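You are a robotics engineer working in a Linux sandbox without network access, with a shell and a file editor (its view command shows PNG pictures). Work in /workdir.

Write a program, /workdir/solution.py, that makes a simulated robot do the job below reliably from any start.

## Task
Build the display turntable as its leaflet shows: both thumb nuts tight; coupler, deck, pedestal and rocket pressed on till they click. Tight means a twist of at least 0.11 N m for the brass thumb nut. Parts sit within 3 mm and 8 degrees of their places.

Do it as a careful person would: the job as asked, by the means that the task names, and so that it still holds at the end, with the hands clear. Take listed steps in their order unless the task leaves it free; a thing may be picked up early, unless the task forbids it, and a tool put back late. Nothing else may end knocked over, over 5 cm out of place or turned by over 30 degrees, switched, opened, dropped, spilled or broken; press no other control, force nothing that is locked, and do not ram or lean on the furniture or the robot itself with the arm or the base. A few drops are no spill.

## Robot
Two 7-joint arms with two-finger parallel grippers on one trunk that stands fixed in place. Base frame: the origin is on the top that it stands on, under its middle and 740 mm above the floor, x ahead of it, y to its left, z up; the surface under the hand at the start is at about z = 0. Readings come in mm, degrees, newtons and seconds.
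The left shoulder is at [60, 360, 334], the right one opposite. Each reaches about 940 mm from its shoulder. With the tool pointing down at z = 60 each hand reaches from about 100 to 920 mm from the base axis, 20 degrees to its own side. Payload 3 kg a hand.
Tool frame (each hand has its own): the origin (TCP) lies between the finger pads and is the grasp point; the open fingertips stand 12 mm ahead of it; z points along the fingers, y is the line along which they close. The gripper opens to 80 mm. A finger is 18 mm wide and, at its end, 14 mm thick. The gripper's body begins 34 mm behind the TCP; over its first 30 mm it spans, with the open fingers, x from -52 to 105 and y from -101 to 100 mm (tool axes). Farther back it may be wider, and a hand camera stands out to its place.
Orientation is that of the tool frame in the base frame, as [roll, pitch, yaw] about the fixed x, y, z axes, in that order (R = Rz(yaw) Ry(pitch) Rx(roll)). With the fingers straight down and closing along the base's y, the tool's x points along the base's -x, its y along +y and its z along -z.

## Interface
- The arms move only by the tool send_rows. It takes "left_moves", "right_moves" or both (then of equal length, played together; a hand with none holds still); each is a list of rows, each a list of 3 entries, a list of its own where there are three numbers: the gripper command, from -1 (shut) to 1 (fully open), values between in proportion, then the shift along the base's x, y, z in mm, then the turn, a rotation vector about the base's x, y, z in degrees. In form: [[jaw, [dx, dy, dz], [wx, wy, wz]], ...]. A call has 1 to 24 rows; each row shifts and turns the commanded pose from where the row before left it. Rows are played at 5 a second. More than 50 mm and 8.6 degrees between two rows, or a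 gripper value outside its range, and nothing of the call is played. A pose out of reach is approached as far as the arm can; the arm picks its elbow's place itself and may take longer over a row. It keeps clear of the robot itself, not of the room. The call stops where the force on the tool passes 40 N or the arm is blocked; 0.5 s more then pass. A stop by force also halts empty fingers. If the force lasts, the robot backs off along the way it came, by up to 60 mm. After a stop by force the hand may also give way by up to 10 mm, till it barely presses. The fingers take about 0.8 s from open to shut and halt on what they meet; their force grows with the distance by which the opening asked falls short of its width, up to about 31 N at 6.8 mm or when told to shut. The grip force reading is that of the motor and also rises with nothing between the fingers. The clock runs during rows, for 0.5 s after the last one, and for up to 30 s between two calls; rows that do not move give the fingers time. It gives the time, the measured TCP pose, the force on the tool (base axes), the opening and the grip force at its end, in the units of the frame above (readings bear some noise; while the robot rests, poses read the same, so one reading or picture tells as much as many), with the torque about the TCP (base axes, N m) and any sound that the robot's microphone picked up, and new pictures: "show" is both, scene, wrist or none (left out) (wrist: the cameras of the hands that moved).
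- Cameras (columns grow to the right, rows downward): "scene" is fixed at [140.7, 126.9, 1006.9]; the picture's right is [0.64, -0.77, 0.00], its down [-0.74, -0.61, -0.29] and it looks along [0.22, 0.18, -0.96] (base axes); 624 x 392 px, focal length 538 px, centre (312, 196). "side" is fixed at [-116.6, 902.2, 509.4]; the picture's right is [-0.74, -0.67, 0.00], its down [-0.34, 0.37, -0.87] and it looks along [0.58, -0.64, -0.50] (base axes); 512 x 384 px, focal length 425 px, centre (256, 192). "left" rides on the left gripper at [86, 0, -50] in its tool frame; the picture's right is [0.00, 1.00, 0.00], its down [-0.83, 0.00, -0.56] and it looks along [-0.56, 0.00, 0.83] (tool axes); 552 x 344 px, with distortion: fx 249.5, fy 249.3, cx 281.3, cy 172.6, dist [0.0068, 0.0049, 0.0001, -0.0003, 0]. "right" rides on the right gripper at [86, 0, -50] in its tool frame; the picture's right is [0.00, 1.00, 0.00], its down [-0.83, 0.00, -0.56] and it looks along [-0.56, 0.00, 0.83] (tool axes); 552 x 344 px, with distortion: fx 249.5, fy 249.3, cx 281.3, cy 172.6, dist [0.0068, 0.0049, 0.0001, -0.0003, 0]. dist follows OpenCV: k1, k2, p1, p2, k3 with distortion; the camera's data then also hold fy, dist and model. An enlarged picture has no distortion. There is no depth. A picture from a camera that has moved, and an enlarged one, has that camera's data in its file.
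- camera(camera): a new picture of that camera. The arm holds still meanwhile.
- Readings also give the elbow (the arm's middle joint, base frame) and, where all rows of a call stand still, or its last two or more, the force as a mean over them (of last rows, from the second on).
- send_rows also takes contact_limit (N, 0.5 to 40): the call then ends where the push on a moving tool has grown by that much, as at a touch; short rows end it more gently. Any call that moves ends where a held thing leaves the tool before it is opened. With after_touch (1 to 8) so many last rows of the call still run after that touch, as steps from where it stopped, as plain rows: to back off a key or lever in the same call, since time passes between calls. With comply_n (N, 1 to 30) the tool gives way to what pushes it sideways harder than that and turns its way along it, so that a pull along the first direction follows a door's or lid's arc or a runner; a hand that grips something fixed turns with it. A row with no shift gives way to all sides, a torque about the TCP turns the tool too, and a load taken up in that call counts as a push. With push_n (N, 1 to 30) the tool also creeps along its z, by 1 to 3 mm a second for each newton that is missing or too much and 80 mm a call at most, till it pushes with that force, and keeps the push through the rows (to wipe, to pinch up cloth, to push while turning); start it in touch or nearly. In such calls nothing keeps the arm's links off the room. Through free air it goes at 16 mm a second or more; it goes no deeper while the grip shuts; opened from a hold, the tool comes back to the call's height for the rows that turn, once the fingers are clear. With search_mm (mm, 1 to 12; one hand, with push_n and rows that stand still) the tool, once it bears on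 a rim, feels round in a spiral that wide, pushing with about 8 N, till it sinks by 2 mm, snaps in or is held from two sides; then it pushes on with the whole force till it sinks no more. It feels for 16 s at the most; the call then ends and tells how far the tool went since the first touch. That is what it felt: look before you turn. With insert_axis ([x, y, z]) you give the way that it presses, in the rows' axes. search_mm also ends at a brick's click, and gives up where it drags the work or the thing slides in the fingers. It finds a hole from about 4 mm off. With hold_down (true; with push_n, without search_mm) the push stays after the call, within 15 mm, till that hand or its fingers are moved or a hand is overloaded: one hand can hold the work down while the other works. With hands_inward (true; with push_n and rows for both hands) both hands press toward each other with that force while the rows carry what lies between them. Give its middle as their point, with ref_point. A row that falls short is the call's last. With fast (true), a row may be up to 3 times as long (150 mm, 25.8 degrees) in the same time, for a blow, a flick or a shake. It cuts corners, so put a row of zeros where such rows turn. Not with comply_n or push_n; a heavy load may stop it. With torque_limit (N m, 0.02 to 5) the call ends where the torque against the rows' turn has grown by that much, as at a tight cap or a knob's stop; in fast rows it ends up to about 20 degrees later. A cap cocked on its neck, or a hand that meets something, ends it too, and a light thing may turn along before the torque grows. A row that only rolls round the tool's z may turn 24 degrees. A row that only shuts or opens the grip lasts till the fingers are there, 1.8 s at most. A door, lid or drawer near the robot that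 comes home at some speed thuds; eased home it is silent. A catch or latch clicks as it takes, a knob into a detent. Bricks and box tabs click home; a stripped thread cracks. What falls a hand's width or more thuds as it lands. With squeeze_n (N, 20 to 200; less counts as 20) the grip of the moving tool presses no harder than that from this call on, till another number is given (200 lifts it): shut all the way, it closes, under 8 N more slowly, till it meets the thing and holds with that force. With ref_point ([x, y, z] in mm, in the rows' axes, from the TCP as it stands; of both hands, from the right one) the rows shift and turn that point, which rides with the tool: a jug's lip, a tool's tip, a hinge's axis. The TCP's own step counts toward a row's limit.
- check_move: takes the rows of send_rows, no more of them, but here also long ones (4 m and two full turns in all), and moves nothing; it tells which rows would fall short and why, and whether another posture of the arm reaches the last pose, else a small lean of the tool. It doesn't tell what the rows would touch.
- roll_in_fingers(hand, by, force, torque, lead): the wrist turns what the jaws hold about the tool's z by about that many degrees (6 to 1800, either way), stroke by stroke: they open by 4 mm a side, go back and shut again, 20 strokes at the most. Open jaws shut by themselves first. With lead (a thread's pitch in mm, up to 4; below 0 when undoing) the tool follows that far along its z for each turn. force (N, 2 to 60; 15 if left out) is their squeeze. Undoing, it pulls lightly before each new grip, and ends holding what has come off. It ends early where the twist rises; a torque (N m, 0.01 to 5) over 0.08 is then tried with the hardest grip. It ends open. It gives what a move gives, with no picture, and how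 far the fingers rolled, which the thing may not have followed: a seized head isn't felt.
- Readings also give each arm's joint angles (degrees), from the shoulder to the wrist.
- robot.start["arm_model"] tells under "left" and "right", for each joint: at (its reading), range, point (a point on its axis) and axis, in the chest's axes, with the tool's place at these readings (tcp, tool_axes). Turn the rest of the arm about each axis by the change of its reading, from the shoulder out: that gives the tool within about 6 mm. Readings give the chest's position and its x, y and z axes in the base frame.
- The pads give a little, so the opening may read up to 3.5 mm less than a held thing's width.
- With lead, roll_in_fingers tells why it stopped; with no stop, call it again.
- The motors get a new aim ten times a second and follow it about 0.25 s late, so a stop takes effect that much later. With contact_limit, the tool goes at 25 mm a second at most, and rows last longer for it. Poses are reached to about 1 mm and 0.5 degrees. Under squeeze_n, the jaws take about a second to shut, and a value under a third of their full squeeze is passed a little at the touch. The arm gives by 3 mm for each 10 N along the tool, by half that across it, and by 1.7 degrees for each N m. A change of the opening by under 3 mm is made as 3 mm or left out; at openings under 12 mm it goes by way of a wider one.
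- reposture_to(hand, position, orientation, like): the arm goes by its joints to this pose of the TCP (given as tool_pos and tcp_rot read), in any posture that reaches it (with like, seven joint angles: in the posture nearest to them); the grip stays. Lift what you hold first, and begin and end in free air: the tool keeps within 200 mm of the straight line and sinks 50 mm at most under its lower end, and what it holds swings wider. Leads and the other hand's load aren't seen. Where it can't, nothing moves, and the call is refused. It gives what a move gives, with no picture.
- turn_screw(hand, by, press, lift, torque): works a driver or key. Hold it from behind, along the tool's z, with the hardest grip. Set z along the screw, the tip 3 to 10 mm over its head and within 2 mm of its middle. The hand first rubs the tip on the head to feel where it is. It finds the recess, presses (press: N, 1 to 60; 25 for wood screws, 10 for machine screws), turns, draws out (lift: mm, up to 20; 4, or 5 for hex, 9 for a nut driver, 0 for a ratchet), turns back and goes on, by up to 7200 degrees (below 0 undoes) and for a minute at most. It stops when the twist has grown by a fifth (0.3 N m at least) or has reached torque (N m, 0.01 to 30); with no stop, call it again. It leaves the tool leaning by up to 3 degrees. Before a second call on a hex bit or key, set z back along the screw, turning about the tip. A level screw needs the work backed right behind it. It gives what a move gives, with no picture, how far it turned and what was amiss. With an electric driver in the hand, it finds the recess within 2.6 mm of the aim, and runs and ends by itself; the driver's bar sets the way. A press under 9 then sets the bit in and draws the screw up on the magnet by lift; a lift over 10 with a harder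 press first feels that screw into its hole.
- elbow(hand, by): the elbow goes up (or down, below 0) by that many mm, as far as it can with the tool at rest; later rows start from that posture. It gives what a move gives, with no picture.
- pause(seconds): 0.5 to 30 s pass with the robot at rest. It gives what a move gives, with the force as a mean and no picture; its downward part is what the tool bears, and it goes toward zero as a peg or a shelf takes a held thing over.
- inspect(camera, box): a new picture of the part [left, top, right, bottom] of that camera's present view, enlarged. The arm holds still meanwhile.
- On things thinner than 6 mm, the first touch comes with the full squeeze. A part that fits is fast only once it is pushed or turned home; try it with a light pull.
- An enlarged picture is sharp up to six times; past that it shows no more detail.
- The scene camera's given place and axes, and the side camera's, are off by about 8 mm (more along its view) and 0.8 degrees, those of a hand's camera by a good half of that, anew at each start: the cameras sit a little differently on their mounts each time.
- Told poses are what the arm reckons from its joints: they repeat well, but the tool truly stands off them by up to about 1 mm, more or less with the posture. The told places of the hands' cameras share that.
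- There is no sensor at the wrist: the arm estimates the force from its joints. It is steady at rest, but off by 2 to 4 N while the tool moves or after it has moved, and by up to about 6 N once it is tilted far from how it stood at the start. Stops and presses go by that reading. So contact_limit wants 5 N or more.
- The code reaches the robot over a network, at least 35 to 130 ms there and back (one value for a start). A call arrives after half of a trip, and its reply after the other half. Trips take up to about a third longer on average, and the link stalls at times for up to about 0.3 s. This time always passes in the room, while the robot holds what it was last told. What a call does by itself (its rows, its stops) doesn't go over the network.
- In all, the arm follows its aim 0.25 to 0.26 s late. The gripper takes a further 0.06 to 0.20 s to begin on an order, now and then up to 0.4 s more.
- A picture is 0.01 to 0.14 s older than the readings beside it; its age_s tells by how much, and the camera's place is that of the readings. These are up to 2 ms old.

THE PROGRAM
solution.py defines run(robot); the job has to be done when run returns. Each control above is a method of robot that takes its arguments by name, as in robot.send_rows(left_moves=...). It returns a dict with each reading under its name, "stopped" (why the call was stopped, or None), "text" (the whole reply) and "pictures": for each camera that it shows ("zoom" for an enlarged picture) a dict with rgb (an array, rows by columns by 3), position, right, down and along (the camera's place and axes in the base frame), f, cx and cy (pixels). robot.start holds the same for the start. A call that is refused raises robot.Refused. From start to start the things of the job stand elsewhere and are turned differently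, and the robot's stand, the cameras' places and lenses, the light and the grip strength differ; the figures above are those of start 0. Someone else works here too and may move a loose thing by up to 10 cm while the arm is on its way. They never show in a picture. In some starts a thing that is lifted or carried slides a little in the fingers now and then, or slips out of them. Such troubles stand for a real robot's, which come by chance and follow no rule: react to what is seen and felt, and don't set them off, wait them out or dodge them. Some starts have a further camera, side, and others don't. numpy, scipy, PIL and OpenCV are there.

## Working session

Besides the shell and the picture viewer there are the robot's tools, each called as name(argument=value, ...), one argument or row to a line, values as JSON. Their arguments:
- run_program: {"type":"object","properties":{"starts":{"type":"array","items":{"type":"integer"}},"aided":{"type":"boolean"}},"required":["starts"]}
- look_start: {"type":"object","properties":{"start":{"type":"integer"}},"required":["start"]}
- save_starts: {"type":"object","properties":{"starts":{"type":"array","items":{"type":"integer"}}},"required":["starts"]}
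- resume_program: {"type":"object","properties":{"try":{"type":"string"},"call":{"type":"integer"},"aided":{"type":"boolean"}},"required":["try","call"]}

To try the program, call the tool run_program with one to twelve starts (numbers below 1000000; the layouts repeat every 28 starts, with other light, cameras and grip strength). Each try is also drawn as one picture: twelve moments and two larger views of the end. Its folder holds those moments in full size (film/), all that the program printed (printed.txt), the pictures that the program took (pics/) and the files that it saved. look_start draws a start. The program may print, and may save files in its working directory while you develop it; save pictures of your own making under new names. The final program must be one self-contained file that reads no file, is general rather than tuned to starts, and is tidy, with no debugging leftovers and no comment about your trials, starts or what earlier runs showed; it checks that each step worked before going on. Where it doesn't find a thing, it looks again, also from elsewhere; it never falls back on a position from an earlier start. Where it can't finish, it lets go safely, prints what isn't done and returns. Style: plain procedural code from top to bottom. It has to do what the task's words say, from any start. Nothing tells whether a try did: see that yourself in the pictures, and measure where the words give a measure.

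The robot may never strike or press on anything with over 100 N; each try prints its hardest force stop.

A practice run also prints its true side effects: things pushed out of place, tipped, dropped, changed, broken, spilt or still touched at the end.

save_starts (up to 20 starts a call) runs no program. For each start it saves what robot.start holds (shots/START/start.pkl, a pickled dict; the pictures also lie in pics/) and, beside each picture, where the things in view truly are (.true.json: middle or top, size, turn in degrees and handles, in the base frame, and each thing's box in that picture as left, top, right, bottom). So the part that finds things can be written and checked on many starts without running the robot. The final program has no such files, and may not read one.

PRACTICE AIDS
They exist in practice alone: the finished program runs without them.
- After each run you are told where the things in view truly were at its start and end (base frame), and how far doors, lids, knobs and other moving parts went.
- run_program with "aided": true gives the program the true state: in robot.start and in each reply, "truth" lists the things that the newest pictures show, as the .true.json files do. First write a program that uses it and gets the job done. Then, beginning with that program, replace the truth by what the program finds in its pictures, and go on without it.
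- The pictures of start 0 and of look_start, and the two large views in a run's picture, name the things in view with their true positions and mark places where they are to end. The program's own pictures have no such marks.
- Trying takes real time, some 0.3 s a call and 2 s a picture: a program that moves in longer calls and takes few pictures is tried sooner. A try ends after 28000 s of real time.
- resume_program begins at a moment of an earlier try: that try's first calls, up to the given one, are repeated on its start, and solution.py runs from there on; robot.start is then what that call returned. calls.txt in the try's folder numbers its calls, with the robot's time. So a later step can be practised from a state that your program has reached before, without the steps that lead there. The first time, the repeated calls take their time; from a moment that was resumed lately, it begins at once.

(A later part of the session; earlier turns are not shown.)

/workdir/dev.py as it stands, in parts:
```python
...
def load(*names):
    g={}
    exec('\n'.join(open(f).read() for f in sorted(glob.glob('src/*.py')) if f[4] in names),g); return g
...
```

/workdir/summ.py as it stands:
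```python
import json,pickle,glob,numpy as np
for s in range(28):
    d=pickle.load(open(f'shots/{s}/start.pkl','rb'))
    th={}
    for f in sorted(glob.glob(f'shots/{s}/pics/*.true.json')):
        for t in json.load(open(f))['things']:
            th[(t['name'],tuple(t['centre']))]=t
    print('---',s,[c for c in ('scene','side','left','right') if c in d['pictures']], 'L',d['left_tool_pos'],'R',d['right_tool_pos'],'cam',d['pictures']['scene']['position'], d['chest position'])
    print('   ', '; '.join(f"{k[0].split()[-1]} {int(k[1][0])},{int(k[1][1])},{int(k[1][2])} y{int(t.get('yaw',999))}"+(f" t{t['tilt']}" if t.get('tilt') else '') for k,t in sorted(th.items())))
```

```bash
cd /workdir && cat e8.py | head -70; echo -----; cat e11.py | head -70; echo ----; cat e12.py | head -60
```

```text
def tr(r,n): return [(t['name'].split()[-1],t['centre'],t['yaw'],t['tilt']) for t in r.get('truth',[]) if t['name'].split()[-1] in n]
def run(robot):
    note(robot.start); h='left'; JAW[h]=-0.3
    move(robot,h,pose(h)[0]+[0,0,150],step=25); goto(robot,h,[380,600,350],down(0)); h='right'
    PL=frame((294,118,-0.1),(0,0,-93))
    P=frame((422,168,0),(0,0,-78))
    P,v=locate(robot,h,'post',P,60,60,180,(0,0,20))
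    G=grab(robot,h,'post',P,v,(0,0,19),12,20)
    show(robot,h,'post',50)
    goal=frame(turn=(0,0,45))@frame((68,0,TOP),(0,0,90))
    if (PL@goal@inv(G))[0,0]>0: goal=goal@frame(turn=(0,0,180))
    G,PL,v=carry(robot,h,'post',G,PL,goal,13,60,(0,0,18))
    r=rows(robot,h,[[0,0,-2]]*9,contact_limit=8); log('down',st(h,r),tr(robot.camera(camera=h),['post']))
    r=rows(robot,h,[[0,0,0]]*3,push_n=15); log('push',st(h,r),tr(robot.camera(camera=h),['post']))
    rows(robot,h,[[0,0,0]],jaw=-0.25); move(robot,h,pose(h)[0]+[0,0,100],step=15); log(tr(robot.camera(camera=h),['post']))
    for name,P,at,yaw,w,z,size in (('coupler',frame((229,405,0),(0,0,-153)),26.5,120,10,63,90),('deck',frame((211,-76,0)),17,60,30,80,170),('pedestal',frame((391,-66,0)),15,60,44,90,70)):
        for k in range(2): P,v=locate(robot,h,name,P,size,yaw,200)
        G=grab(robot,h,name,P,v,(0,0,at),yaw,w)
        show(robot,h,name,size*0.5)
        goal=inv(PL)@frame(moved(PL,(0,0,z)),(0,0,60-yaw))@frame(turn=vec(P)[3:])
        G,PL,v=carry(robot,h,name,G,PL,goal,4 if name=='coupler' else 10,size,(0,0,12),sig=(0.7,0.5,2,1,1,3))
        r=rows(robot,h,[[0,0,-2]]*20,contact_limit=6); log('down',st(h,r),tr(robot.camera(camera=h),[name]))
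        for f in (8,12,18,24,30):
            r=rows(robot,h,[[0,0,0]]*4,push_n=f); log('push',f,st(h,r),tr(robot.camera(camera=h),[name]))
            if 'click' in r['text']: log(r['text'])
        rows(robot,h,[[0,0,0]],jaw=(w+12)/40-1); move(robot,h,pose(h)[0]+[0,0,100],step=15); log(tr(robot.camera(camera=h),[name,'plinth']))
-----
def tr(r,n): return [(t['name'].split()[-1],t['centre'],t['yaw'],t['tilt']) for t in r.get('truth',[]) if t['name'].split()[-1] in n]
def run(robot):
    note(robot.start); h='left'
    assert goto(robot,'right',[400,-380,350],down(0))
    C=frame((230,404.2,0),(0,0,-153.5)); R=down(15,45); p=np.array([230,404.2,29.5])+1.8*np.array([0.966,0.259,0])
    r=goto(robot,h,[380,440,250],R); log(st(h,r),S[h+'_joint angles'])
    r=goto(robot,h,p-70*R[:,2],R); log(st(h,r),S[h+'_joint angles']); note(robot.pause(seconds=0.5))
    v=look(robot,h,moved(C,(0,0,12)),90); C,sc=fit([v],MOD['coupler'],C,np.array([3,3,0.3,0,0,3]),[2,1,0.5,0.3],screens=[(fingers(80),v['tool'])]); log(vec(C),sc); shot('c',v,[(MOD['coupler'],C)])
    p=moved(C,(0,0,29.5))+1.8*np.array([0.966,0.259,0])+toolT(h)[:3,3]-v['tool'][:3,3]
    r=move(robot,h,p,R,jaw=-0.45,step=10,contact_limit=10); log('at',st(h,r),S[h+'_joint angles'])
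    rows(robot,h,[[0,0,0]],jaw=-1,squeeze_n=200); r=rows(robot,h,[[0,0,0]]); log('grab',st(h,r)); assert S[h+'_opening']>5
    v=look(robot,h,moved(C,(0,0,12)),90); G=inv(v['tool'])@C
    r=move(robot,h,pose(h)[0]+[50,15,90],step=15); log('lift',st(h,r)); G=inhand(robot,h,'coupler',G,90)
    R=down(75,45); r=goto(robot,h,[385,255,130],R); log(st(h,r)); G=inhand(robot,h,'coupler',G,90)
    r=move(robot,h,[385,255,27],R,step=10,contact_limit=6); log('set',st(h,r))
    v=look(robot,h,[385,255,12],90); C=v['tool']@G; log(vec(C))
    rows(robot,h,[[0,0,0]],jaw=-0.45); move(robot,h,pose(h)[0]-90*R[:,2],step=15); log(tr(robot.camera(camera=h),['coupler']))
    C=frame(np.r_[C[:2,3],0],(0,0,vec(C)[5]))
    goto(robot,'left',[120,820,420],down(80)); h='right'
    PL=frame((294.9,118.2,-0.1),(0,0,-93))
    for name,P,at,yaw,w,z,size in (('coupler',C,26.5,60,10,63,90),('deck',frame((211,-76,0)),17,60,30,80,170),('pedestal',frame((391,-66,0)),15,60,44,90,70)):
        P,v=locate(robot,h,name,P,size,yaw,200)
        G=grab(robot,h,name,P,v,(0,0,at),yaw,w)
        assert S[h+'_opening']>5
        goal=inv(PL)@frame(moved(PL,(0,0,z)),(0,0,60-yaw))@frame(turn=vec(P)[3:])
        G,PL2,v=carry(robot,h,name,G,PL,goal,4 if name=='coupler' else 14,size,(0,0,12),sig=(0.7,0.5,2,1,1,3))
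        r=rows(robot,h,[[0,0,-2]]*20,contact_limit=6); log('down',st(h,r),tr(robot.camera(camera=h),[name]))
        for f in (8,12,18,24,30):
            r=rows(robot,h,[[0,0,0]]*4,push_n=f); log('push',f,st(h,r),tr(robot.camera(camera=h),[name]))
        rows(robot,h,[[0,0,0]],jaw=(w+12)/40-1); move(robot,h,pose(h)[0]+[0,0,100],step=15); log(tr(robot.camera(camera=h),[name,'plinth']))
----
def tr(r,n): return [(t['name'].split()[-1],t['centre'],t['yaw'],t['tilt']) for t in r.get('truth',[]) if t['name'].split()[-1] in n]
def run(robot):
    note(robot.start); h='right'; JAW[h]=1
    PL=frame((294.3,117.2,-0.1),(0,0,-93))
    P,v=locate(robot,h,'pedestal',frame((391,-66,0)),70,60,200); G=grab(robot,h,'pedestal',P,v,(0,0,15),60,44); assert S[h+'_opening']>5
    p=pose(h)[0]; move(robot,h,[294,117,p[2]],step=25); move(robot,h,[294,117,107],step=10); assert S[h+'_opening']>5
    r=rows(robot,h,[[0,0,0]]*3,push_n=28,search_mm=4); log('ped',st(h,r))
    rows(robot,h,[[0,0,0]],jaw=0.4); move(robot,h,pose(h)[0]+[0,0,100],step=25,jaw=1)
    Q,v=locate(robot,h,'pedestal',frame((293.3,116.7,72.7)),70,60,200,(0,0,25),sig=(2,2,0.5,0,0,0))
    best=None
    q,R=lookpose([419,-149,15],200,20); goto(robot,h,q,R); note(robot.pause(seconds=0.5)); v=look(robot,h,[419,-149,15],100)
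    for a in (-7,173,83,-97):
        T=frame((419,-149,15),(0,0,a))@frame(turn=(0,102,0))@frame((0,0,-43.5))
        T,sc=fit([v],MOD['rocket'],T,np.array([3,3,1,2,2,3]),[3,2,1.2,0.7,0.4,0.3],about=(0,0,43)); log(a,vec(T),sc)
        if best is None or sc>best[0]: best=sc,T
    T=best[1]; shot('r',v,[(MOD['rocket'],T)])
    ax=T[:3,2]; y=unit(np.cross([0,0,1.],ax)); dn=np.cross(y,ax); phi=np.radians(57)
    z=-np.cos(phi)*ax+np.sin(phi)*dn; x=np.cross(y,z)
    if x[2]<0: x,y=-x,-y
    W=np.eye(4); W[:3,:3]=np.c_[x,y,z]; W[:3,3]=moved(T,(0,0,45))-3.5*z; log(W)
    off=toolT(h)[:3,3]-v['tool'][:3,3]
    r=goto(robot,h,W[:3,3]+off+[0,0,120],W[:3,:3]); log(st(h,r),S[h+'_joint angles'])
    move(robot,h,W[:3,3]+off+[0,0,40],W[:3,:3],jaw=-0.05); r=move(robot,h,W[:3,3]+off,W[:3,:3],step=10,contact_limit=10); log('at',st(h,r))
    rows(robot,h,[[0,0,0]],jaw=-1,squeeze_n=200); r=rows(robot,h,[[0,0,0]]); log('grab',st(h,r)); assert S[h+'_opening']>5
    G=inv(W)@T; move(robot,h,pose(h)[0]+[0,0,10],step=5); move(robot,h,pose(h)[0]+[0,0,180],step=25)
    G=inhand(robot,h,'rocket',G,100,(0,0,35))
    for a in (-93,-3,87,177):
        goal=frame((Q[0,3],Q[1,3],102.7),(0,0,a)); U=goal@inv(G); log(a,U[:3,2],len(postures(h,U[:3,3],U[:3,:3])[0]))
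        if U[1,2]>0.5: break
    r=goto(robot,h,U[:3,3]+[0,0,70],U[:3,:3]); log(st(h,r),S[h+'_joint angles']); note(robot.pause(seconds=0.5))
    G=inhand(robot,h,'rocket',G,100,(0,0,35))
    v=look(robot,h,moved(Q,(0,0,25)),70); Q,sc=fit([v],MOD['pedestal'],Q,np.array([1,1,0.5,0,0,0]),[2,1,0.5,0.3]); log('ped',vec(Q),sc); shot('p',v,[(MOD['pedestal'],Q)])
    goal[:2,3]=Q[:2,3]
    r=shift_to(robot,h,v,frame((0,0,15))@goal@inv(G),step=15); v=look(robot,h,moved(goal,(0,0,15)),70); shot('hover',v,[(MOD['pedestal'],Q),(MOD['rocket'],v['tool']@G)]); log('err',vec(inv(goal)@v['tool']@G),tr(robot.camera(camera=h),['rocket','pedestal']))
    r=rows(robot,h,[[0,0,-2]]*10,contact_limit=6); log('down',st(h,r),tr(robot.camera(camera=h),['rocket']))
    for f in (8,14,22,30):
        r=rows(robot,h,[[0,0,0]]*5,push_n=f,insert_axis=[0,0,-1],**(dict(search_mm=3) if f==8 else {})); log('push',f,st(h,r),tr(robot.camera(camera=h),['rocket']))
    rows(robot,h,[[0,0,0]],jaw=0); move(robot,h,pose(h)[0]-80*U[:3,2],step=15); log(tr(robot.camera(camera=h),['rocket','plinth']))
```

```bash
cd /workdir && for r in 019 020 021 022 023 024 025 026 027 028; do echo "== $r"; ls runs/${r}_start26 | tr '\n' ' '; echo; done; cut -c1-330 runs/025_start26/log.txt | head -60
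```

```text
== 019
calls.txt film film.png log.txt pics printed.txt solution.py 
== 020
calls.txt film film.png log.txt pics printed.txt solution.py 
== 021
01_nut.png 02_in_nut.png 03_pl.png 04_hover.png calls.txt film film.png log.txt pics printed.txt solution.py 
== 022
01_post.png 02_in_post.png 03_pl.png 04_hover.png 05_coupler.png 06_coupler.png 07_in_coupler.png 08_pl.png 09_hover.png 10_deck.png 11_deck.png 12_in_deck.png 13_pl.png 14_hover.png 15_pedestal.png 16_pedestal.png 17_in_pedestal.png 18_pl.png 19_hover.png calls.txt film film.png log.txt pics printed.txt solution.py under_coupler.pkl under_coupler.png under_deck.pkl under_deck.png under_pedestal.pkl under_pedestal.png under_post.pkl under_post.png 
== 023
01_coupler.png calls.txt film film.png log.txt pics printed.txt solution.py 
== 024
01_coupler.png calls.txt film film.png log.txt pics printed.txt solution.py 
== 025
calls.txt film film.png log.txt pics printed.txt side.pkl side.png solution.py trunk0.pkl trunk0.png trunk1.pkl trunk1.png trunk2.pkl trunk2.png 
== 026
01_c.png 02_in_coupler.png 03_in_coupler.png 04_coupler.png 05_in_coupler.png 06_pl.png 07_hover.png 08_deck.png 09_in_deck.png 10_pl.png 11_hover.png 12_pedestal.png 13_in_pedestal.png 14_pl.png 15_hover.png calls.txt film film.png log.txt pics printed.txt solution.py 
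== 027
01_pedestal.png 02_r.png calls.txt film film.png log.txt pics printed.txt solution.py 
== 028
01_pedestal.png 02_pedestal.png 03_r.png 04_in_rocket.png 05_in_rocket.png 06_p.png 07_hover.png calls.txt film film.png log.txt pics printed.txt solution.py 
0 [ 544.4 -254.6  370.6] [151.3, 1.5, -104.2] F[0.2, -0.6, 1.6] M[0.2, 0.01, -0.22] w80.0 g0.1 t7.2 1
1 [ 329.8 -559.7  519.8] [-179.9, 50.4, -63.4] F[1.6, -0.5, -0.3] M[0.16, 0.1, -0.14] w80.0 g0.1 t11.2 1
2 [ 475.5 -287.5  480.7] [179.0, 52.7, -30.4] F[1.2, -2.3, 1.0] M[0.27, -0.09, -0.23] w80.0 g0.0 t15.0 1
refused [450. -60. 700.] [ 10.53  16.2   12.36  96.94 125.58 147.81 112.  ] it found no way there; nothing moved
```

```bash
cd /workdir && cut -c1-420 runs/026_start26/log.txt | sed -n 1,60p; echo; cut -c1-420 runs/028_start26/log.txt | tail -22
```

```text
[380.4 440.  249.8] [-179.8, -45.0, -165.3] F[1.3, 3.3, 0.7] M[0.09, -0.13, 0.16] w27.7 g0.1 t543.1 |  [-30.1, -1.8, 15.8, 133.5, 0.8, 93.3, -0.1]
[280.1 417.1  78.7] [-179.7, -45.2, -165.2] F[0.7, -0.1, 1.6] M[0.4, -0.14, -0.07] w27.7 g0.0 t544.7 |  [-14.6, 8.6, -0.2, 155.7, 0.4, 60.9, -0.2]
[ 230.13  404.42   -0.04   -0.      0.   -153.11] 0.7357526476105565
at [230.  405.5  29.9] [179.6, -45.1, -164.7] F[0.6, 2.1, 0.8] M[0.19, -0.12, 0.12] w21.7 g0.1 t549.2 |  [-14.4, 14.9, -0.4, 162.6, 0.0, 47.7, 0.3]
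grab [229.9 405.6  30. ] [179.6, -44.8, -164.7] F[1.9, 1.5, 1.6] M[0.23, 0.0, 0.06] w8.8 g37.5 t550.9 | 
lift [280.1 420.1 120.8] [179.6, -44.8, -164.7] F[-1.5, 1.5, 1.4] M[0.26, -0.16, 0.08] w8.8 g36.8 t553.0 | 
inhand coupler change [ 0.28  0.44 -0.18 -0.73  0.66  0.35] 0.69
[385.2 254.8 130. ] [-180.0, -44.9, -105.0] F[-2.1, 4.7, 1.4] M[0.06, -0.29, 0.38] w8.8 g36.4 t555.3 | 
inhand coupler change [ 0.09  0.02 -0.1   0.14  0.02  0.31] 0.72
set [385.6 254.9  29.9] [-180.0, -44.9, -105.0] F[-3.2, 3.2, 3.5] M[0.32, -0.43, 0.32] w8.8 g37.0 t560.4 | stopped in row 11 (left hand): the force on the tool changed by as much as was asked; the commanded pose now lies on the row's line, as far along as the tool got STOP stopped in row 11 (left hand): the force on the tool changed by as much as was asked; the commanded pose now lies on the row's line, as far along 
[386.2  253.52   0.27  -0.6   -0.81 -94.06]
[('coupler', [385.0, 255.0, 13.0], -94.0, 0)]
locate coupler [385.22 254.5   -0.09   0.    -0.   -93.63] 0.82
above [384.7 254.7 116.2] [-179.8, 0.0, -120.0] F[-1.7, -0.6, 1.2] M[0.08, -0.05, 0.01] w29.6 g0.1 t571.6 |  [62.2, 40.5, -0.1, 91.8, -0.1, 47.7, 2.2]
at [384.8 253.8  25.9] [-179.8, -0.2, -120.0] F[0.7, -0.2, 2.3] M[0.2, 0.19, 0.13] w21.6 g0.1 t574.7 | 
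grab [384.8 253.7  26. ] [-179.8, -0.2, -120.0] F[0.4, -0.4, 2.5] M[0.19, 0.19, 0.11] w8.8 g36.8 t576.8 | 
lift [385.  254.5  36.3] [-179.8, -0.2, -120.0] F[-0.5, -0.3, -0.7] M[0.15, 0.1, 0.03] w8.8 g36.8 t577.8 | 
lift [384.4 254.4 136.1] [-179.8, -0.3, -120.0] F[-0.6, -0.4, -0.3] M[0.21, 0.17, -0.04] w8.8 g37.3 t579.6 | 
inhand coupler change [-0.23  0.11  0.16 -0.14 -0.42 -2.44] 0.69
plinth [294.74 118.23  -0.49   0.11  -0.05 -92.97] 0.79
hover err [ 0.11 -0.49 -0.52 -0.07  0.3   0.15] [294.1 117.3  92.4] [179.9, -0.1, -122.3] F[-0.8, 0.0, 1.1] M[0.05, 0.15, 0.01] w8.8 g37.1 t584.9 | 
down [294.  117.7  82.2] [179.9, -0.1, -122.2] F[-0.7, 0.2, 0.6] M[0.06, 0.15, -0.1] w8.8 g37.0 t587.1 | stopped in row 8 (right hand): the force on the tool changed by as much as was asked; the commanded pose now lies on the row's line, as far along as the tool got STOP stopped in row 8 (right hand): the force on the tool changed by as much as was asked; the commanded pose now lies on the row's line, as far along as
push 8 [294.  117.7  82.1] [179.9, -0.1, -122.2] F[-2.1, -2.7, 7.8] M[0.02, 0.16, -0.09] w8.8 g37.2 t588.6 |  [('coupler', [294.0, 118.0, 69.0], -93.0, 0)]
push 12 [294.  117.7  82. ] [179.9, -0.1, -122.2] F[-2.6, -3.9, 10.4] M[0.01, 0.15, -0.09] w8.8 g38.0 t590.0 |  [('coupler', [294.0, 118.0, 69.0], -93.0, 0)]
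push 18 [294.  117.8  81.9] [179.9, 0.0, -122.2] F[-4.5, -7.8, 19.9] M[-0.01, 0.19, -0.09] w8.8 g36.6 t591.5 |  [('coupler', [294.0, 118.0, 69.0], -93.0, 0)]
push 24 [293.7 117.6  81.1] [179.9, 0.1, -122.3] F[-6.0, -9.6, 22.9] M[-0.02, 0.14, -0.11] w8.8 g36.7 t592.9 | heard: snap [('coupler', [294.0, 118.0, 68.0], -93.0, 0)]
push 30 [293.7 117.7  81.1] [179.9, 0.1, -122.3] F[-6.8, -12.0, 29.9] M[-0.07, 0.17, -0.12] w8.8 g36.8 t594.3 |  [('coupler', [294.0, 118.0, 68.0], -93.0, 0)]
[('plinth', [294.0, 117.0, 28.0], -93.0, 0), ('coupler', [294.0, 117.0, 68.0], -93.0, 0)]
refused [198.07 -98.4  125.79] [124.29 -52.83 -82.61 168.21 -74.18  55.22  50.  ] it found no way there; nothing moved
locate deck [211.57 -75.52  -0.66  -0.    -0.    -0.29] 0.75
above [211.8 -75.8 106.3] [179.9, -0.1, -120.1] F[0.8, 0.3, 1.9] M[-0.03, 0.17, 0.1] w21.8 g0.1 t604.1 |  [61.8, -6.7, 0.1, 170.0, 0.3, 16.8, 1.7]
at [212.  -76.1  16.6] [-179.8, 0.2, -119.6] F[0.5, 0.8, 1.0] M[-0.02, 0.22, -0.1] w41.9 g0.1 t607.3 | 
grab [211.8 -76.6  16.4] [-180.0, 0.3, -120.0] F[0.6, 0.7, 4.4] M[-0.21, 0.42, -0.07] w28.9 g37.2 t609.7 | 
lift [211.2 -76.5  25.8] [-179.9, 0.2, -120.1] F[0.4, 0.3, 0.4] M[0.14, 0.27, -0.24] w28.9 g37.2 t610.7 | 
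lift [211.5 -76.7 125.8] [-179.9, 0.2, -120.0] F[-1.1, 0.1, -0.6] M[0.09, -0.06, 0.08] w28.9 g38.0 t612.2 | 
inhand deck change [ 0.18  0.06  0.41 -0.03  0.06 -0.04] 0.83
plinth [294.54 117.67  -0.67   0.02  -0.03 -92.88] 0.9
hover err [-0.04 -0.39  0.32  0.01 -0.05 -0.2 ] [294.8 117.1 111.1] [-180.0, 0.1, -120.1] F[0.3, 1.0, 0.4] M[-0.07, 0.16, -0.22] w28.9 g37.0 t617.7 | 
down [294.2 117.7  86.5] [-180.0, 0.1, -120.1] F[0.1, -1.2, 0.6] M[0.19, 0.2, -0.17] w28.9 g37.6 t621.4 | stopped in row 15 (right hand): the force on the tool changed by as much as was asked; the commanded pose now lies on the row's line, as far along as the tool got STOP stopped in row 15 (right hand): the force on the tool changed by as much as was asked; the commanded pose now lies on the row's line, as far along
push 8 [294.  117.7  85.3] [-180.0, 0.1, -120.1] F[-1.4, -4.9, 9.0] M[0.15, 0.34, -0.2] w28.9 g37.0 t622.8 | heard: snap [('deck', [294.0, 118.0, 79.0], 93.0, 0)]
push 12 [294.  117.7  85.2] [-180.0, 0.1, -120.1] F[-1.6, -6.3, 13.7] M[0.14, 0.36, -0.2] w28.9 g37.0 t624.2 |  [('deck', [294.0, 118.0, 79.0], 93.0, 0)]
push 18 [294.  117.7  85.2] [-180.0, 0.1, -120.1] F[-2.5, -8.2, 18.4] M[0.09, 0.37, -0.2] w28.9 g37.4 t625.7 |  [('deck', [294.0, 118.0, 79.0], 93.0, 0)]
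push 24 [294.  117.8  85.2] [-180.0, 0.1, -120.1] F[-3.9, -11.1, 25.7] M[0.04, 0.36, -0.18] w28.9 g37.0 t627.1 |  [('deck', [294.0, 118.0, 79.0], 93.0, 0)]
push 30 [294.  117.8  85.2] [-180.0, 0.1, -120.1] F[-5.0, -10.2, 29.5] M[-0.01, 0.42, -0.2] w28.9 g37.0 t628.5 |  [('deck', [294.0, 118.0, 79.0], 93.0, 0)]
[('plinth', [294.0, 117.0, 28.0], -93.0, 0), ('deck', [294.0, 117.0, 79.0], 93.0, 0)]
locate pedestal [390.9  -66.04  -0.43  -0.    -0.    -0.39] 0.82
above [390.8 -67.  104.2] [180.0, -0.2, -120.0] F[-0.9, -0.5, 0.5] M[0.19, -0.07, -0.06] w41.9 g0.1 t636.1 |  [40.7, 8.8, 0.8, 148.4, -0.5, 22.9, -18.1]
at [390.8 -66.6  14.7] [-179.7, -0.1, -120.0] F[-0.8, -0.7, 1.1] M[0.22, 0.03, -0.05] w55.8 g0.0 t639.2 | 
grab [390.8 -66.6  14.8] [-179.7, -0.1, -120.0] F[-0.7, -0.7, 1.2] M[0.21, 0.03, -0.05] w43.7 g37.0 t641.9 | 
lift [390.7 -66.2  24.5] [-179.7, -0.1, -120.1] F[-0.4, -0.1, -0.4] M[0.13, 0.08, -0.2] w43.7 g36.8 t642.8 | 
lift [390.9 -66.9 124.3] [-179.8, -0.2, -120.1] F[-1.1, -0.5, -1.1] M[0.19, 0.18, 0.04] w43.7 g36.7 t644.4 | 
inhand pedestal change [-0.36  0.07  0.62 -0.33  0.17 -1.24] 0.66
plinth [294.27 117.19  -0.33   0.01   0.02 -92.9 ] 0.21
hover err [-0.03  0.5   0.48  0.12  0.22  0.1 ] [294.  116.9 119.4] [179.9, 0.2, -121.0] F[-1.1, 0.2, 0.9] M[0.07, -0.03, -0.1] w43.7 g36.5 t649.2 | 
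down [294.1 116.9 102.3] [179.9, 0.2, -121.0] F[-0.6, 0.0, 2.2] M[0.01, 0.15, -0.03] w43.7 g36.9 t652.0 | stopped in row 11 (right hand): the force on the tool changed by as much as was asked; the commanded pose now lies on the row's line, as far along as the tool got STOP stopped in row 11 (right hand): the force on the tool changed by as much as was asked; the commanded pose now lies on the row's line, as far along
push 8 [293.9 116.9  97.5] [179.9, 0.2, -121.1] F[-0.1, 0.1, 1.1] M[-0.03, 0.16, -0.02] w43.7 g37.0 t653.4 |  [('pedestal', [294.0, 117.0, 104.0], 80.0, 0)]
push 12 [293.8 117.   88.5] [-180.0, 0.1, -121.0] F[-3.4, -1.8, 5.5] M[0.16, 0.07, 0.01] w43.7 g36.5 t654.9 |  [('pedestal', [294.0, 117.0, 94.0], 80.0, 0)]
push 18 [293.6 116.8  87.1] [180.0, 0.1, -121.1] F[-5.8, -6.6, 16.7] M[0.12, 0.1, -0.06] w43.7 g37.7 t656.3 | heard: snap [('pedestal', [294.0, 117.0, 93.0], 80.0, 0)]
push 24 [293.7 116.9  87.1] [-179.9, 0.2, -121.1] F[-7.3, -9.7, 23.9] M[0.12, 0.09, -0.06] w43.7 g37.0 t657.7 |  [('pedestal', [294.0, 117.0, 93.0], 80.0, 0)]
push 30 [293.7 117.1  87.1] [-179.9, 0.3, -121.1] F[-8.6, -12.3, 28.7] M[0.14, 0.06, -0.05] w43.7 g36.6 t659.1 |  [('pedestal', [294.0, 117.0, 93.0], 80.0, 0)]

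-97 [ 425.82 -105.67   25.38   85.44   74.9   -67.36] 0.10761275859559513
[[  -0.71    0.13   -0.69  422.74]
 [   0.09    0.99    0.09 -149.77]
 [   0.7    -0.     -0.72   16.44]
 [   0.      0.      0.      1.  ]]
[ 423.3 -149.8  135.9] [180.0, -44.5, 172.3] F[-0.3, -2.5, 1.9] M[0.26, -0.15, -0.3] w79.7 g0.0 t660.1 |  [26.2, 19.7, -5.0, 124.2, 21.7, 78.1, 15.9]
at [ 422.6 -150.    17.4] [179.7, -43.9, 172.5] F[0.4, -2.1, 3.8] M[0.16, -0.16, -0.23] w38.4 g0.1 t663.3 | 
grab [ 422.6 -150.    17.4] [179.7, -43.9, 172.5] F[0.5, -2.0, 3.8] M[0.14, -0.16, -0.22] w23.8 g36.6 t665.2 | 
inhand rocket change [-0.18  0.05  1.17 -0.21  0.18 -0.15] 0.82
-93 [-0.04 -0.84 -0.54] 23
-3 [ 0.84 -0.04 -0.54] 32
87 [ 0.04  0.84 -0.54] 78
[293.4 113.4 219.9] [179.8, 57.2, -93.2] F[1.0, -0.3, 1.5] M[-0.11, -0.16, -0.06] w23.8 g37.1 t673.9 |  [39.9, 0.8, 22.7, 141.9, 128.9, 26.4, -146.0]
inhand rocket change [ 0.01 -0.06 -0.03 -0.03 -0.04  0.09] 0.79
ped [293.63 117.21  72.23  -0.    -0.    -0.  ] 0.7982347639356139
err [ 0.19  0.06 15.93  0.09 -0.03  0.04] [('pedestal', [293.0, 117.0, 93.0], 81.0, 0), ('rocket', [294.0, 116.0, 163.0], -93.0, 0)]
down [293.8 113.7 151. ] [179.8, 57.3, -93.2] F[-0.2, -0.6, 1.7] M[0.09, 0.02, -0.33] w23.8 g36.7 t679.3 | stopped in row 10 (right hand): the force on the tool changed by as much as was asked; the commanded pose now lies on the row's line, as far along as the tool got STOP stopped in row 10 (right hand): the force on the tool changed by as much as was asked; the commanded pose now lies on the row's line, as far alon
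push 8 [294.3 111.9 149.9] [-178.7, 57.6, -91.4] F[5.8, 0.1, 5.2] M[0.4, -0.36, 0.01] w23.7 g36.8 t696.7 | the right tool went since the first touch: [0.6, -1.7, -0.6] [('rocket', [295.0, 115.0, 148.0], -90.0, 1)]
push 14 [294.4 112.2 149.5] [-179.0, 57.7, -91.6] F[3.9, -1.1, 14.0] M[0.24, -0.25, -0.04] w23.7 g37.2 t698.3 |  [('rocket', [295.0, 115.0, 147.0], -89.0, 1)]
push 22 [294.7 111.8 148.9] [-178.8, 57.9, -91.5] F[2.7, -3.0, 22.6] M[0.22, -0.18, -0.11] w23.7 g36.9 t700.0 | heard: snap [('rocket', [295.0, 115.0, 146.0], -89.0, 1)]
push 30 [294.9 112.  148.8] [-178.7, 57.9, -91.4] F[1.7, -5.8, 29.0] M[0.15, -0.21, -0.12] w23.7 g36.8 t701.6 |  [('rocket', [295.0, 115.0, 146.0], -89.0, 1)]
[('plinth', [295.0, 113.0, 28.0], -91.0, 0), ('rocket', [295.0, 113.0, 146.0], -89.0, 0)]
```

```bash
cd /workdir && cut -c1-400 runs/021_start26/log.txt | sed -n 1,40p; cat e7.py; python summ.py 2>/dev/null | cut -c1-260 | head -30
```

```text
locate nut [426.77 331.7    0.07  -0.     0.     0.7 ] 0.64
above [425.8 331.9 105.7] [-179.9, -0.2, 149.9] F[-0.1, 0.5, 0.1] M[0.12, 0.07, 0.13] w80.0 g0.0 t369.4 |  [9.6, -0.6, -5.3, 162.0, -0.2, 18.8, -25.6]
at [426.6 332.   16.4] [-179.9, -0.2, 150.4] F[-0.1, 0.4, 0.0] M[0.03, -0.19, 0.08] w30.0 g0.1 t373.1 | 
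grab [426.6 332.   16.5] [-179.9, -0.2, 150.4] F[0.0, 0.5, 0.1] M[0.02, -0.2, 0.08] w16.8 g36.8 t375.0 | 
lift [426.7 331.9  25.8] [-179.9, -0.2, 150.4] F[0.0, -0.1, -0.4] M[0.06, -0.21, 0.01] w16.8 g37.2 t375.9 | 
lift [426.4 331.3 126.6] [-179.9, -0.2, 150.4] F[0.8, 1.1, -1.0] M[0.04, 0.01, 0.09] w16.8 g36.2 t377.6 | 
inhand nut change [ 0.37 -0.15  0.66 -0.   -0.   -0.  ] 0.56
plinth [295.07 116.    -0.27   0.15  -0.12 -90.59] 0.88
hover err [-0.24 -0.11 -0.26  0.17 -0.01 -0.15] [262.8 102.5  75.8] [179.8, 0.0, 179.6] F[0.5, 0.6, 0.9] M[-0.11, -0.12, 0.0] w16.8 g36.8 t383.4 | 
down [262.8 102.5  68.8] [179.8, 0.0, 180.0] F[0.0, 1.1, 1.1] M[0.01, -0.09, -0.03] w16.8 g37.3 t385.2 | stopped in row 6 (left hand): the force on the tool changed by as much as was asked; the commanded pose now lies on the row's line, as far along as the tool got STOP stopped in row 6 (left hand): the force on the tool changed by as much as was asked; the commanded pose now lies on the row's lin
0 [263.2 102.5  68.7] [179.8, 0.1, 179.7] F[0.5, 0.8, 0.6] M[0.02, -0.2, 0.17] w16.8 g36.9 t392.6 |  [('plinth', [294.0, 116.0, 28.0], -91.0), ('nut', [325.0, 102.0, 55.0], -89.0), ('nut', [262.0, 103.0, 59.0], 132.0)]
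1 [263.7 102.9  68.4] [179.7, 0.0, -179.9] F[0.0, 2.4, 0.1] M[0.06, -0.06, -0.09] w16.9 g37.1 t399.9 |  [('plinth', [294.0, 116.0, 28.0], -91.0), ('nut', [325.0, 102.0, 55.0], -90.0), ('nut', [262.0, 103.0, 58.0], -95.0)]
2 [263.2 102.8  67.5] [179.6, 0.0, 179.9] F[0.0, 0.5, 1.4] M[0.23, -0.06, -0.07] w17.0 g37.1 t407.1 |  [('plinth', [294.0, 116.0, 28.0], -91.0), ('nut', [326.0, 102.0, 55.0], -90.0), ('nut', [263.0, 103.0, 58.0], 34.0)]
3 [262.9 102.8  67.2] [179.8, 0.1, 179.7] F[-0.1, 1.3, 0.2] M[0.05, -0.03, 0.26] w16.9 g37.5 t414.3 |  [('plinth', [294.0, 116.0, 28.0], -91.0), ('nut', [326.0, 102.0, 55.0], -89.0), ('nut', [263.0, 103.0, 57.0], 156.0)]
4 [262.9 103.   67.3] [179.6, 0.1, 179.8] F[-0.7, 2.6, 0.6] M[0.11, -0.01, 0.18] w16.8 g36.9 t421.4 |  [('plinth', [294.0, 117.0, 28.0], -91.0), ('nut', [326.0, 102.0, 55.0], -85.0), ('nut', [263.0, 103.0, 57.0], -82.0)]
5 [262.9 102.9  66.9] [179.6, 0.0, 179.9] F[0.5, -0.3, 0.8] M[0.14, -0.01, -0.04] w16.8 g37.2 t428.6 |  [('plinth', [294.0, 117.0, 28.0], -91.0), ('nut', [325.0, 102.0, 55.0], -79.0), ('nut', [262.0, 103.0, 56.0], 47.0)]
6 [262.8 103.4  66.1] [179.4, 0.1, -179.7] F[-1.4, 3.7, 1.9] M[-0.02, -0.17, 0.13] w16.8 g37.2 t435.6 |  [('plinth', [293.0, 117.0, 28.0], -90.0), ('nut', [325.0, 103.0, 55.0], -77.0), ('nut', [262.0, 103.0, 56.0], 172.0)]
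7 [263.1 103.5  65.7] [179.6, 0.0, 180.0] F[0.9, 3.1, 0.1] M[0.15, -0.04, 0.08] w16.8 g37.3 t443.0 |  [('plinth', [293.0, 118.0, 28.0], -89.0), ('nut', [324.0, 105.0, 55.0], -74.0), ('nut', [261.0, 104.0, 55.0], -69.0)]
roll [261.9 103.7  65.6] [-179.9, -0.3, 59.7] F[0.1, 2.0, 0.4] M[-0.08, -0.04, 0.07] w27.8 g0.1 t469.5 | fingers rolled: 294.0; strokes: 4; stopped: the twist at the wrist rose to the torque asked for STOP the twist at the wrist rose to the torque asked for [('plinth', [294.0, 118.0, 28.0], -93.0), ('nut', [325.0, 102.0, 55.0], -78.0), ('nut', [262.0, 105.0, 55.0], -14.0)]
roll [262.  104.1  65.4] [-180.0, -0.4, 56.9] F[0.5, 1.0, 0.3] M[-0.09, 0.08, 0.11] w27.8 g0.1 t482.0 | fingers rolled: 1.0; strokes: 2; stopped: the twist at the wrist rose to the torque asked for STOP the twist at the wrist rose to the torque asked for [('plinth', [294.0, 118.0, 28.0], -93.0), ('nut', [325.0, 102.0, 55.0], -78.0), ('nut', [262.0, 105.0, 55.0], -16.0)]
more [261.6 104.8  65.4] [180.0, -0.5, 27.1] F[0.7, 1.4, 2.7] M[0.03, 0.08, 0.17] w16.8 g37.6 t484.8 |  [('plinth', [294.0, 118.0, 28.0], -93.0), ('nut', [325.0, 102.0, 55.0], -78.0), ('nut', [262.0, 105.0, 55.0], -16.0)]
more [261.6 104.8  65.4] [180.0, -0.5, 27.0] F[-1.2, 4.5, 1.5] M[0.01, -0.06, 0.16] w16.8 g37.0 t489.5 |  [('plinth', [294.0, 118.0, 28.0], -93.0), ('nut', [325.0, 102.0, 55.0], -78.0), ('nut', [262.0, 105.0, 55.0], -17.0)]
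def tr(r): return [(t['name'].split()[-1],t['centre'],t['yaw']) for t in r.get('truth',[]) if t['name'].split()[-1] in('nut','plinth')]
def run(robot):
    note(robot.start); h='right'; JAW[h]=-0.3
    move(robot,h,pose(h)[0]+[0,0,150],step=25); goto(robot,h,[400,-350,350],down(0)); h='left'
    PL=frame((294.3,116,-0.1),(0,0,-91))
    P=frame((426.5,331.5,0))
    P,v=locate(robot,h,'nut',P,40,-30,180)
    G=grab(robot,h,'nut',P,v,(0,0,16),-30,18)
    goal=inv(PL)@frame(moved(PL,(*STUDS[1],47.5)),(0,0,30))
    G,PL,v=carry(robot,h,'nut',G,PL,goal,12,40,(0,0,6),sig=(0.5,0.3,2,0,0,0))
    r=rows(robot,h,[[0,0,-1.5]]*10,contact_limit=6); log('down',st(h,r),S[h+"_joint angles"],tr(robot.camera(camera=h)))
    shut,opn=-1,-0.3
    one=[[shut,[0,0,0],[0,0,-24]]]*5+[[opn,[0,0,0],[0,0,0]]]+[[opn,[0,0,0],[0,0,24]]]*4+[[opn,[0,0,-0.7/3],[0,0,24]]]+[[shut,[0,0,0],[0,0,0]]]
    for k in range(8):
        r=note(robot.send_rows(left_moves=one*2)); log(k,st(h,r),tr(robot.camera(camera=h)))
    r=note(robot.roll_in_fingers(hand=h,by=900,force=60,torque=0.2,lead=0.7)); log('roll',st(h,r),tr(robot.camera(camera=h)))
    r=note(robot.roll_in_fingers(hand=h,by=60,force=60,torque=0.15,lead=0.7)); log('roll',st(h,r),tr(robot.camera(camera=h)))
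    for k in range(2):
        rows(robot,h,[[0,0,0]],jaw=-1,squeeze_n=200)
        r=rows(robot,h,[[0,0,0,0,0,-5]]*6); log('more',st(h,r),tr(robot.camera(camera=h)))
        rows(robot,h,[[0,0,0]],jaw=-0.3); rows(robot,h,[[0,0,0,0,0,15]]*2)
--- 0 ['scene', 'side', 'left', 'right'] L [437.1, 509.9, 321.3] R [556.9, 84.1, 325.1] cam [ 140.7  126.9 1006.9] [-0.1, 0.1, 334.1]
    nut 338,487,7 y136; nut 448,423,7 y-144; coupler 150,502,13 y68; rocket 523,-1,13 y60 t95; spacer 469,551,10 y31; spacer 475,484,10 y-8; rack 390,475,7 y-90; post 450,336,21 y97; post 462,281,21 y-166; post 493,404,21 y-63; post 517,515,21 y80; deck 353,38
--- 1 ['scene', 'side', 'left', 'right'] L [456.6, 492.4, 335.0] R [577.3, 11.2, 266.0] cam [ 323.3   35.7 1033.7] [-0.1, 0.1, 334.1]
    nut 129,459,7 y-44; nut 444,594,7 y-151; coupler 297,649,13 y22; rocket 469,92,15 y92 t102; spacer 182,264,10 y-3; spacer 492,605,10 y16; post 172,583,21 y-20; post 211,479,21 y44; post 420,490,21 y-11; post 496,426,21 y149; deck 286,149,10 y-82; pedestal 
--- 2 ['scene', 'side', 'left', 'right'] L [452.1, 522.5, 337.0] R [557.1, 53.5, 344.3] cam [ 305.7  131.3 1004.9] [-0.2, -0.0, 334.1]
    nut 390,449,7 y155; nut 447,426,7 y21; coupler 104,487,13 y44; rocket 429,73,13 y-124 t95; spacer 411,365,10 y105; spacer 425,541,10 y5; rack 340,525,7 y-90; post 301,595,21 y-88; post 410,321,21 y1; post 463,302,21 y-25; post 469,560,21 y65; deck 206,89,1
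--- 3 ['scene', 'side', 'left', 'right'] L [349.2, 527.8, 282.9] R [614.2, 13.6, 328.8] cam [ 1.1200e+02 -2.0000e-01  1.0473e+03] [0.0, -0.1, 333.9]
    nut 468,237,7 y47; nut 472,283,7 y111; coupler 259,559,13 y87; rocket 541,-22,15 y139 t102; spacer 265,475,10 y-80; spacer 401,384,10 y135; rack 390,475,7 y-90; post 197,283,21 y-55; post 461,337,21 y26; post 486,420,21 y65; post 525,529,21 y131; deck 225,
--- 4 ['scene', 'side', 'left', 'right'] L [367.3, 562.6, 293.4] R [637.2, 19.5, 351.9] cam [ 450.1  222.8 1039.8] [0.0, 0.0, 334.0]
    nut 444,538,7 y-148; nut 490,406,7 y-48; coupler 122,503,13 y86; rocket 452,96,15 y-167 t102; spacer 263,504,10 y160; spacer 493,262,10 y-115; rack 390,475,7 y-90; post 326,509,21 y-53; post 442,493,21 y-65; post 504,316,21 y143; post 518,524,21 y-74; deck
--- 5 ['scene', 'side', 'left', 'right'] L [417.4, 445.4, 355.2] R [485.1, 2.1, 290.5] cam [  90.6  120.9 1003.7] [0.1, -0.0, 334.0]
    nut 293,397,7 y43; nut 412,172,7 y41; coupler 200,377,13 y-140; rocket 357,-62,15 y-93 t102; spacer 216,264,10 y44; spacer 395,403,10 y50; rack 340,325,7 y-90; post 271,274,21 y3; post 387,286,21 y141; post 430,299,21 y45; post 438,113,21 y-11; deck 165,-9
--- 6 ['scene', 'side', 'left', 'right'] L [438.4, 508.6, 320.4] R [485.1, 1.4, 327.1] cam [ 50.9 923.7 677.8] [0.1, -0.1, 333.9]
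    nut 392,270,7 y13; nut 397,318,7 y133; coupler 205,431,13 y-98; rocket 484,-155,15 y-149 t102; spacer 145,206,10 y-98; spacer 430,140,10 y41; rack 340,325,7 y-90; post 329,-35,21 y41; post 384,376,21 y-111; post 478,412,21 y-146; post 550,388,21 y-60; deck
--- 7 ['scene', 'side', 'left', 'right'] L [478.6, 470.7, 302.2] R [616.2, -14.5, 293.0] cam [ 50.6 176.7 964.7] [-0.1, -0.2, 334.1]
    nut 427,-30,7 y-96; nut 439,179,7 y12; coupler 212,365,13 y-50; rocket 407,-156,15 y95 t102; spacer 418,269,10 y96; spacer 440,327,10 y126; rack 340,325,7 y-90; post 386,410,21 y-13; post 389,294,21 y-90; post 407,102,21 y-153; post 451,113,21 y23; deck 26
--- 8 ['scene', 'side', 'left', 'right'] L [490.8, 457.6, 274.3] R [630.7, -41.9, 246.4] cam [152.2  26.2 958.8] [-0.0, 0.1, 334.0]
    nut 360,294,7 y-68; nut 487,371,7 y-151; coupler 297,447,13 y-81; rocket 480,65,15 y156 t102; spacer 437,220,10 y47; spacer 468,305,10 y-141; rack 390,375,7 y-90; post 169,402,21 y82; post 460,269,21 y-141; post 483,201,21 y43; post 556,443,21 y-93; deck 2
--- 9 ['scene', 'side', 'left', 'right'] L [68.2, 779.8, 319.1] R [527.5, 100.7, 267.5] cam [ 393.6 1122.9  748.9] [-0.0, 0.0, 334.0]
    nut 154,550,7 y176; nut 255,679,7 y-40; coupler 92,657,13 y159; rocket 422,139,13 y109 t95; spacer 420,556,10 y71; spacer 461,632,10 y-26; post 119,483,21 y-92; post 314,280,21 y46; post 449,506,21 y138; post 525,662,21 y172; deck 161,201,10 y-106; pedesta
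--- 10 ['scene', 'side', 'left', 'right'] L [424.6, 500.6, 284.0] R [554.3, 81.1, 352.6] cam [  95.6  178.2 1035.3] [-0.1, 0.0, 333.9]
    nut 190,161,7 y-111; nut 518,429,7 y119; coupler 183,453,13 y-167; rocket 592,-126,15 y169 t102; spacer 462,457,10 y-115; spacer 470,285,18 y-57; rack 477,338,7 y-113; post 309,304,21 y-133; post 351,378,21 y-117; post 401,388,21 y-105; post 490,111,21 y81
--- 11 ['scene', 'side', 'left', 'right'] L [451.9, 496.8, 336.1] R [529.1, 28.3, 259.9] cam [ 61.1 183.4 981.1] [0.1, -0.1, 334.0]
    nut 398,314,9 y81 t90; nut 550,446,7 y136; coupler 212,387,13 y-136; rocket 483,-83,44 y-30; spacer 290,332,10 y-142; spacer 509,385,10 y73; post 292,292,21 y45; post 458,374,21 y-173; post 501,326,21 y-85; post 607,368,21 y-178; deck 317,-47,10 y-84; pede
--- 12 ['scene', 'side', 'left', 'right'] L [68.4, 779.5, 272.5] R [505.4, 92.8, 324.4] cam [ 484.1  586.3 1071.3] [-0.1, -0.2, 334.0]
    nut 461,384,7 y1; nut 481,466,7 y-27; coupler 306,745,13 y61; rocket 532,186,15 y-151 t102; spacer 409,315,10 y-86; spacer 525,708,10 y163; post 97,703,21 y-18; post 172,554,21 y-17; post 201,687,21 y137; post 490,558,21 y16; deck 226,254,10 y-19; pedestal
--- 13 ['scene', 'side', 'left', 'right'] L [391.7, 474.4, 296.5] R [483.8, 35.4, 263.9] cam [-191.4 -265.3  825.3] [0.0, -0.1, 333.9]
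    nut 503,237,7 y-53; nut 503,300,7 y-172; coupler 189,464,13 y-153; rocket 470,-105,15 y39 t102; spacer 267,413,10 y-109; spacer 431,293,10 y-140; rack 390,375,7 y-90; post 208,234,21 y71; post 233,299,21 y-21; post 472,366,21 y95; post 477,125,21 y-60; dec
--- 14 ['scene', 'side', 'left', 'right'] L [456.9, 470.8, 317.0] R [556.7, -0.3, 304.4] cam [ 30.3 664.1 862.6] [0.0, -0.1, 333.9]
    nut 330,316,9 y90 t90; nut 455,200,7 y62; coupler 242,372,13 y-1; rocket 429,-129,15 y114 t102; spacer 415,74,10 y-175; spacer 456,299,10 y152; rack 355,334,7 y-89; post 131,216,21 y61; post 323,244,21 y-25; post 396,299,21 y-171; post 426,137,21 y-16; dec
```

```bash
cd /workdir && export OMP_NUM_THREADS=1 OPENBLAS_NUM_THREADS=1 && (nohup python t15.py 8 11 14 15 20 22 25 3 4 5 6 7 > v/plan_a.txt 2>&1 &) ; (nohup python t15.py 10 12 13 16 17 18 19 21 23 24 26 27 > v/plan_b.txt 2>&1 &) ; python -c "
import pickle
d=pickle.load(open('shots/0/start.pkl','rb'))
print(d.keys()); print(d['text'][:1500]); print({k:(v if k!='rgb' else v.shape) for k,v in d['pictures']['left'].items()})
D=pickle.load(open('runs/032_start34/L.pkl','rb')); print({k:(v if k not in('rgb','read','truth') else 0) for k,v in D['L'][1].items()}); print({k:(v if k not in('rgb','read','truth') else 0) for k,v in D['L'][0].items()}); print(D['L'][1]['read'])
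"
```

```text
dict_keys(['stopped', 'text', 'time', 'left_tool_pos', 'left_tcp_rot', 'left_ft_force', 'left_moment', 'left_opening', 'left_grip_force', 'left_joint angles', 'left_elbow', 'right_tool_pos', 'right_tcp_rot', 'right_ft_force', 'right_moment', 'right_opening', 'right_grip_force', 'right_joint angles', 'right_elbow', 'chest position', 'chest axes', 'pictures', 'arm_model'])
time: 0.0
left_tool_pos: [437.1, 509.9, 321.3]
left_tcp_rot: [180.0, -0.1, -180.0]
left_ft_force: [0.0, 0.0, 0.0]
left_moment: [0.0, 0.0, 0.0]
left_opening: 80.0
left_grip_force: 0.0
left_joint angles: [-24.6, -24.1, 2.8, 145.1, 1.3, 59.0, -22.8]
left_elbow: [12.9, 334.2, 655.8]
right_tool_pos: [556.9, 84.1, 325.1]
right_tcp_rot: [180.0, 0.0, -180.0]
right_ft_force: [0.0, 0.0, 0.0]
right_moment: [0.0, 0.0, 0.0]
right_opening: 80.0
right_grip_force: 0.1
right_joint angles: [38.6, 21.3, 3.8, 90.6, -1.5, 68.2, 42.7]
right_elbow: [205.8, -235.9, 599.1]
chest position: [-0.1, 0.1, 334.1]
chest axes: [[1.0, 0.0, 0.0], [0.0, 1.0, 0.0], [0.0, 0.0, 1.0]]
{'position': array([351.9, 510.1, 371.5]), 'right': array([-0.0011,  1.    ,  0.0012]), 'down': array([8.282e-01, 3.000e-04, 5.604e-01]), 'along': array([ 0.5604,  0.0016, -0.8282]), 'f': 249.5, 'cx': 281.3, 'cy': 172.6, 'fy': 249.3, 'dist': array([ 0.0068,  0.0049,  0.0001, -0.0003,  0.    ]), 'model': 'radial', 'age_s': 0.106, 'rgb': (344, 552, 3)}
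{'position': array([369.1, 659.6, 469.6]), 'right': array([-0.0021,  1.    , -0.0018]), 'down': array([1.    , 0.0021, 0.0057]), 'along': array([ 0.0057, -0.0018, -1.    ]), 'f': 471.4, 'cx': 285.7, 'cy': 324.9, 'age_s': 0.045, 'rgb': 0, 'read': 0, 'hand': 'left', 'name': 'z2', 'truth': 0, 'box': [138, 0, 414, 184]}
{'position': array([369.1, 659.6, 469.6]), 'right': array([-0.0021,  1.    , -0.0018]), 'down': array([1.    , 0.0021, 0.0057]), 'along': array([ 0.0057, -0.0018, -1.    ]), 'f': 252.3, 'cx': 279.4, 'cy': 173.8, 'age_s': 0.042, 'rgb': 0, 'read': 0, 'hand': 'left', 'name': 'wide', 'truth': 0, 'box': [0, 0, 552, 344]}
{'stopped': None, 'time': 7.3, 'left_tool_pos': [413.0, 660.0, 379.9], 'left_tcp_rot': [-179.9, -33.8, -179.9], 'left_ft_force': [-0.8, -0.5, 2.4], 'left_moment': [0.04, -0.27, 0.05], 'left_opening': 80.0, 'left_grip_force': 0.1, 'left_joint angles': [-48.7, 1.5, 16.6, 108.5, -17.7, 99.3, -30.1], 'left_elbow': [135.1, 409.9, 648.0], 'right_tool_pos': [401.0, -480.0, 420.5], 'right_tcp_rot': [179.9, -0.2, -179.8], 'right_ft_force': [-2.3, -2.8, 0.3], 'right_moment': [0.31, -0.37, 0.01], 'right_opening': 80.0, 'right_grip_force': 0.0, 'right_joint angles': [-20.2, -35.9, 0.7, 139.6, 0.4, 76.5, -20.0], 'right_elbow': [-51.0, -318.1, 638.1], 'chest position': [0.0, 0.1, 334.1], 'chest axes': [[1.0, 0.0, 0.0], [0.0, 1.0, 0.0], [0.0, 0.0, 1.0]], "left joints allow a turn about the tool's z of": [250.0, -190.0], "right joints allow a turn about the tool's z of": [80.0, -260.0], 'left_mean force': [-0.75, -0.48, 2.4], 'right_mean force': [-2.29, -2.78, 0.32]}
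```

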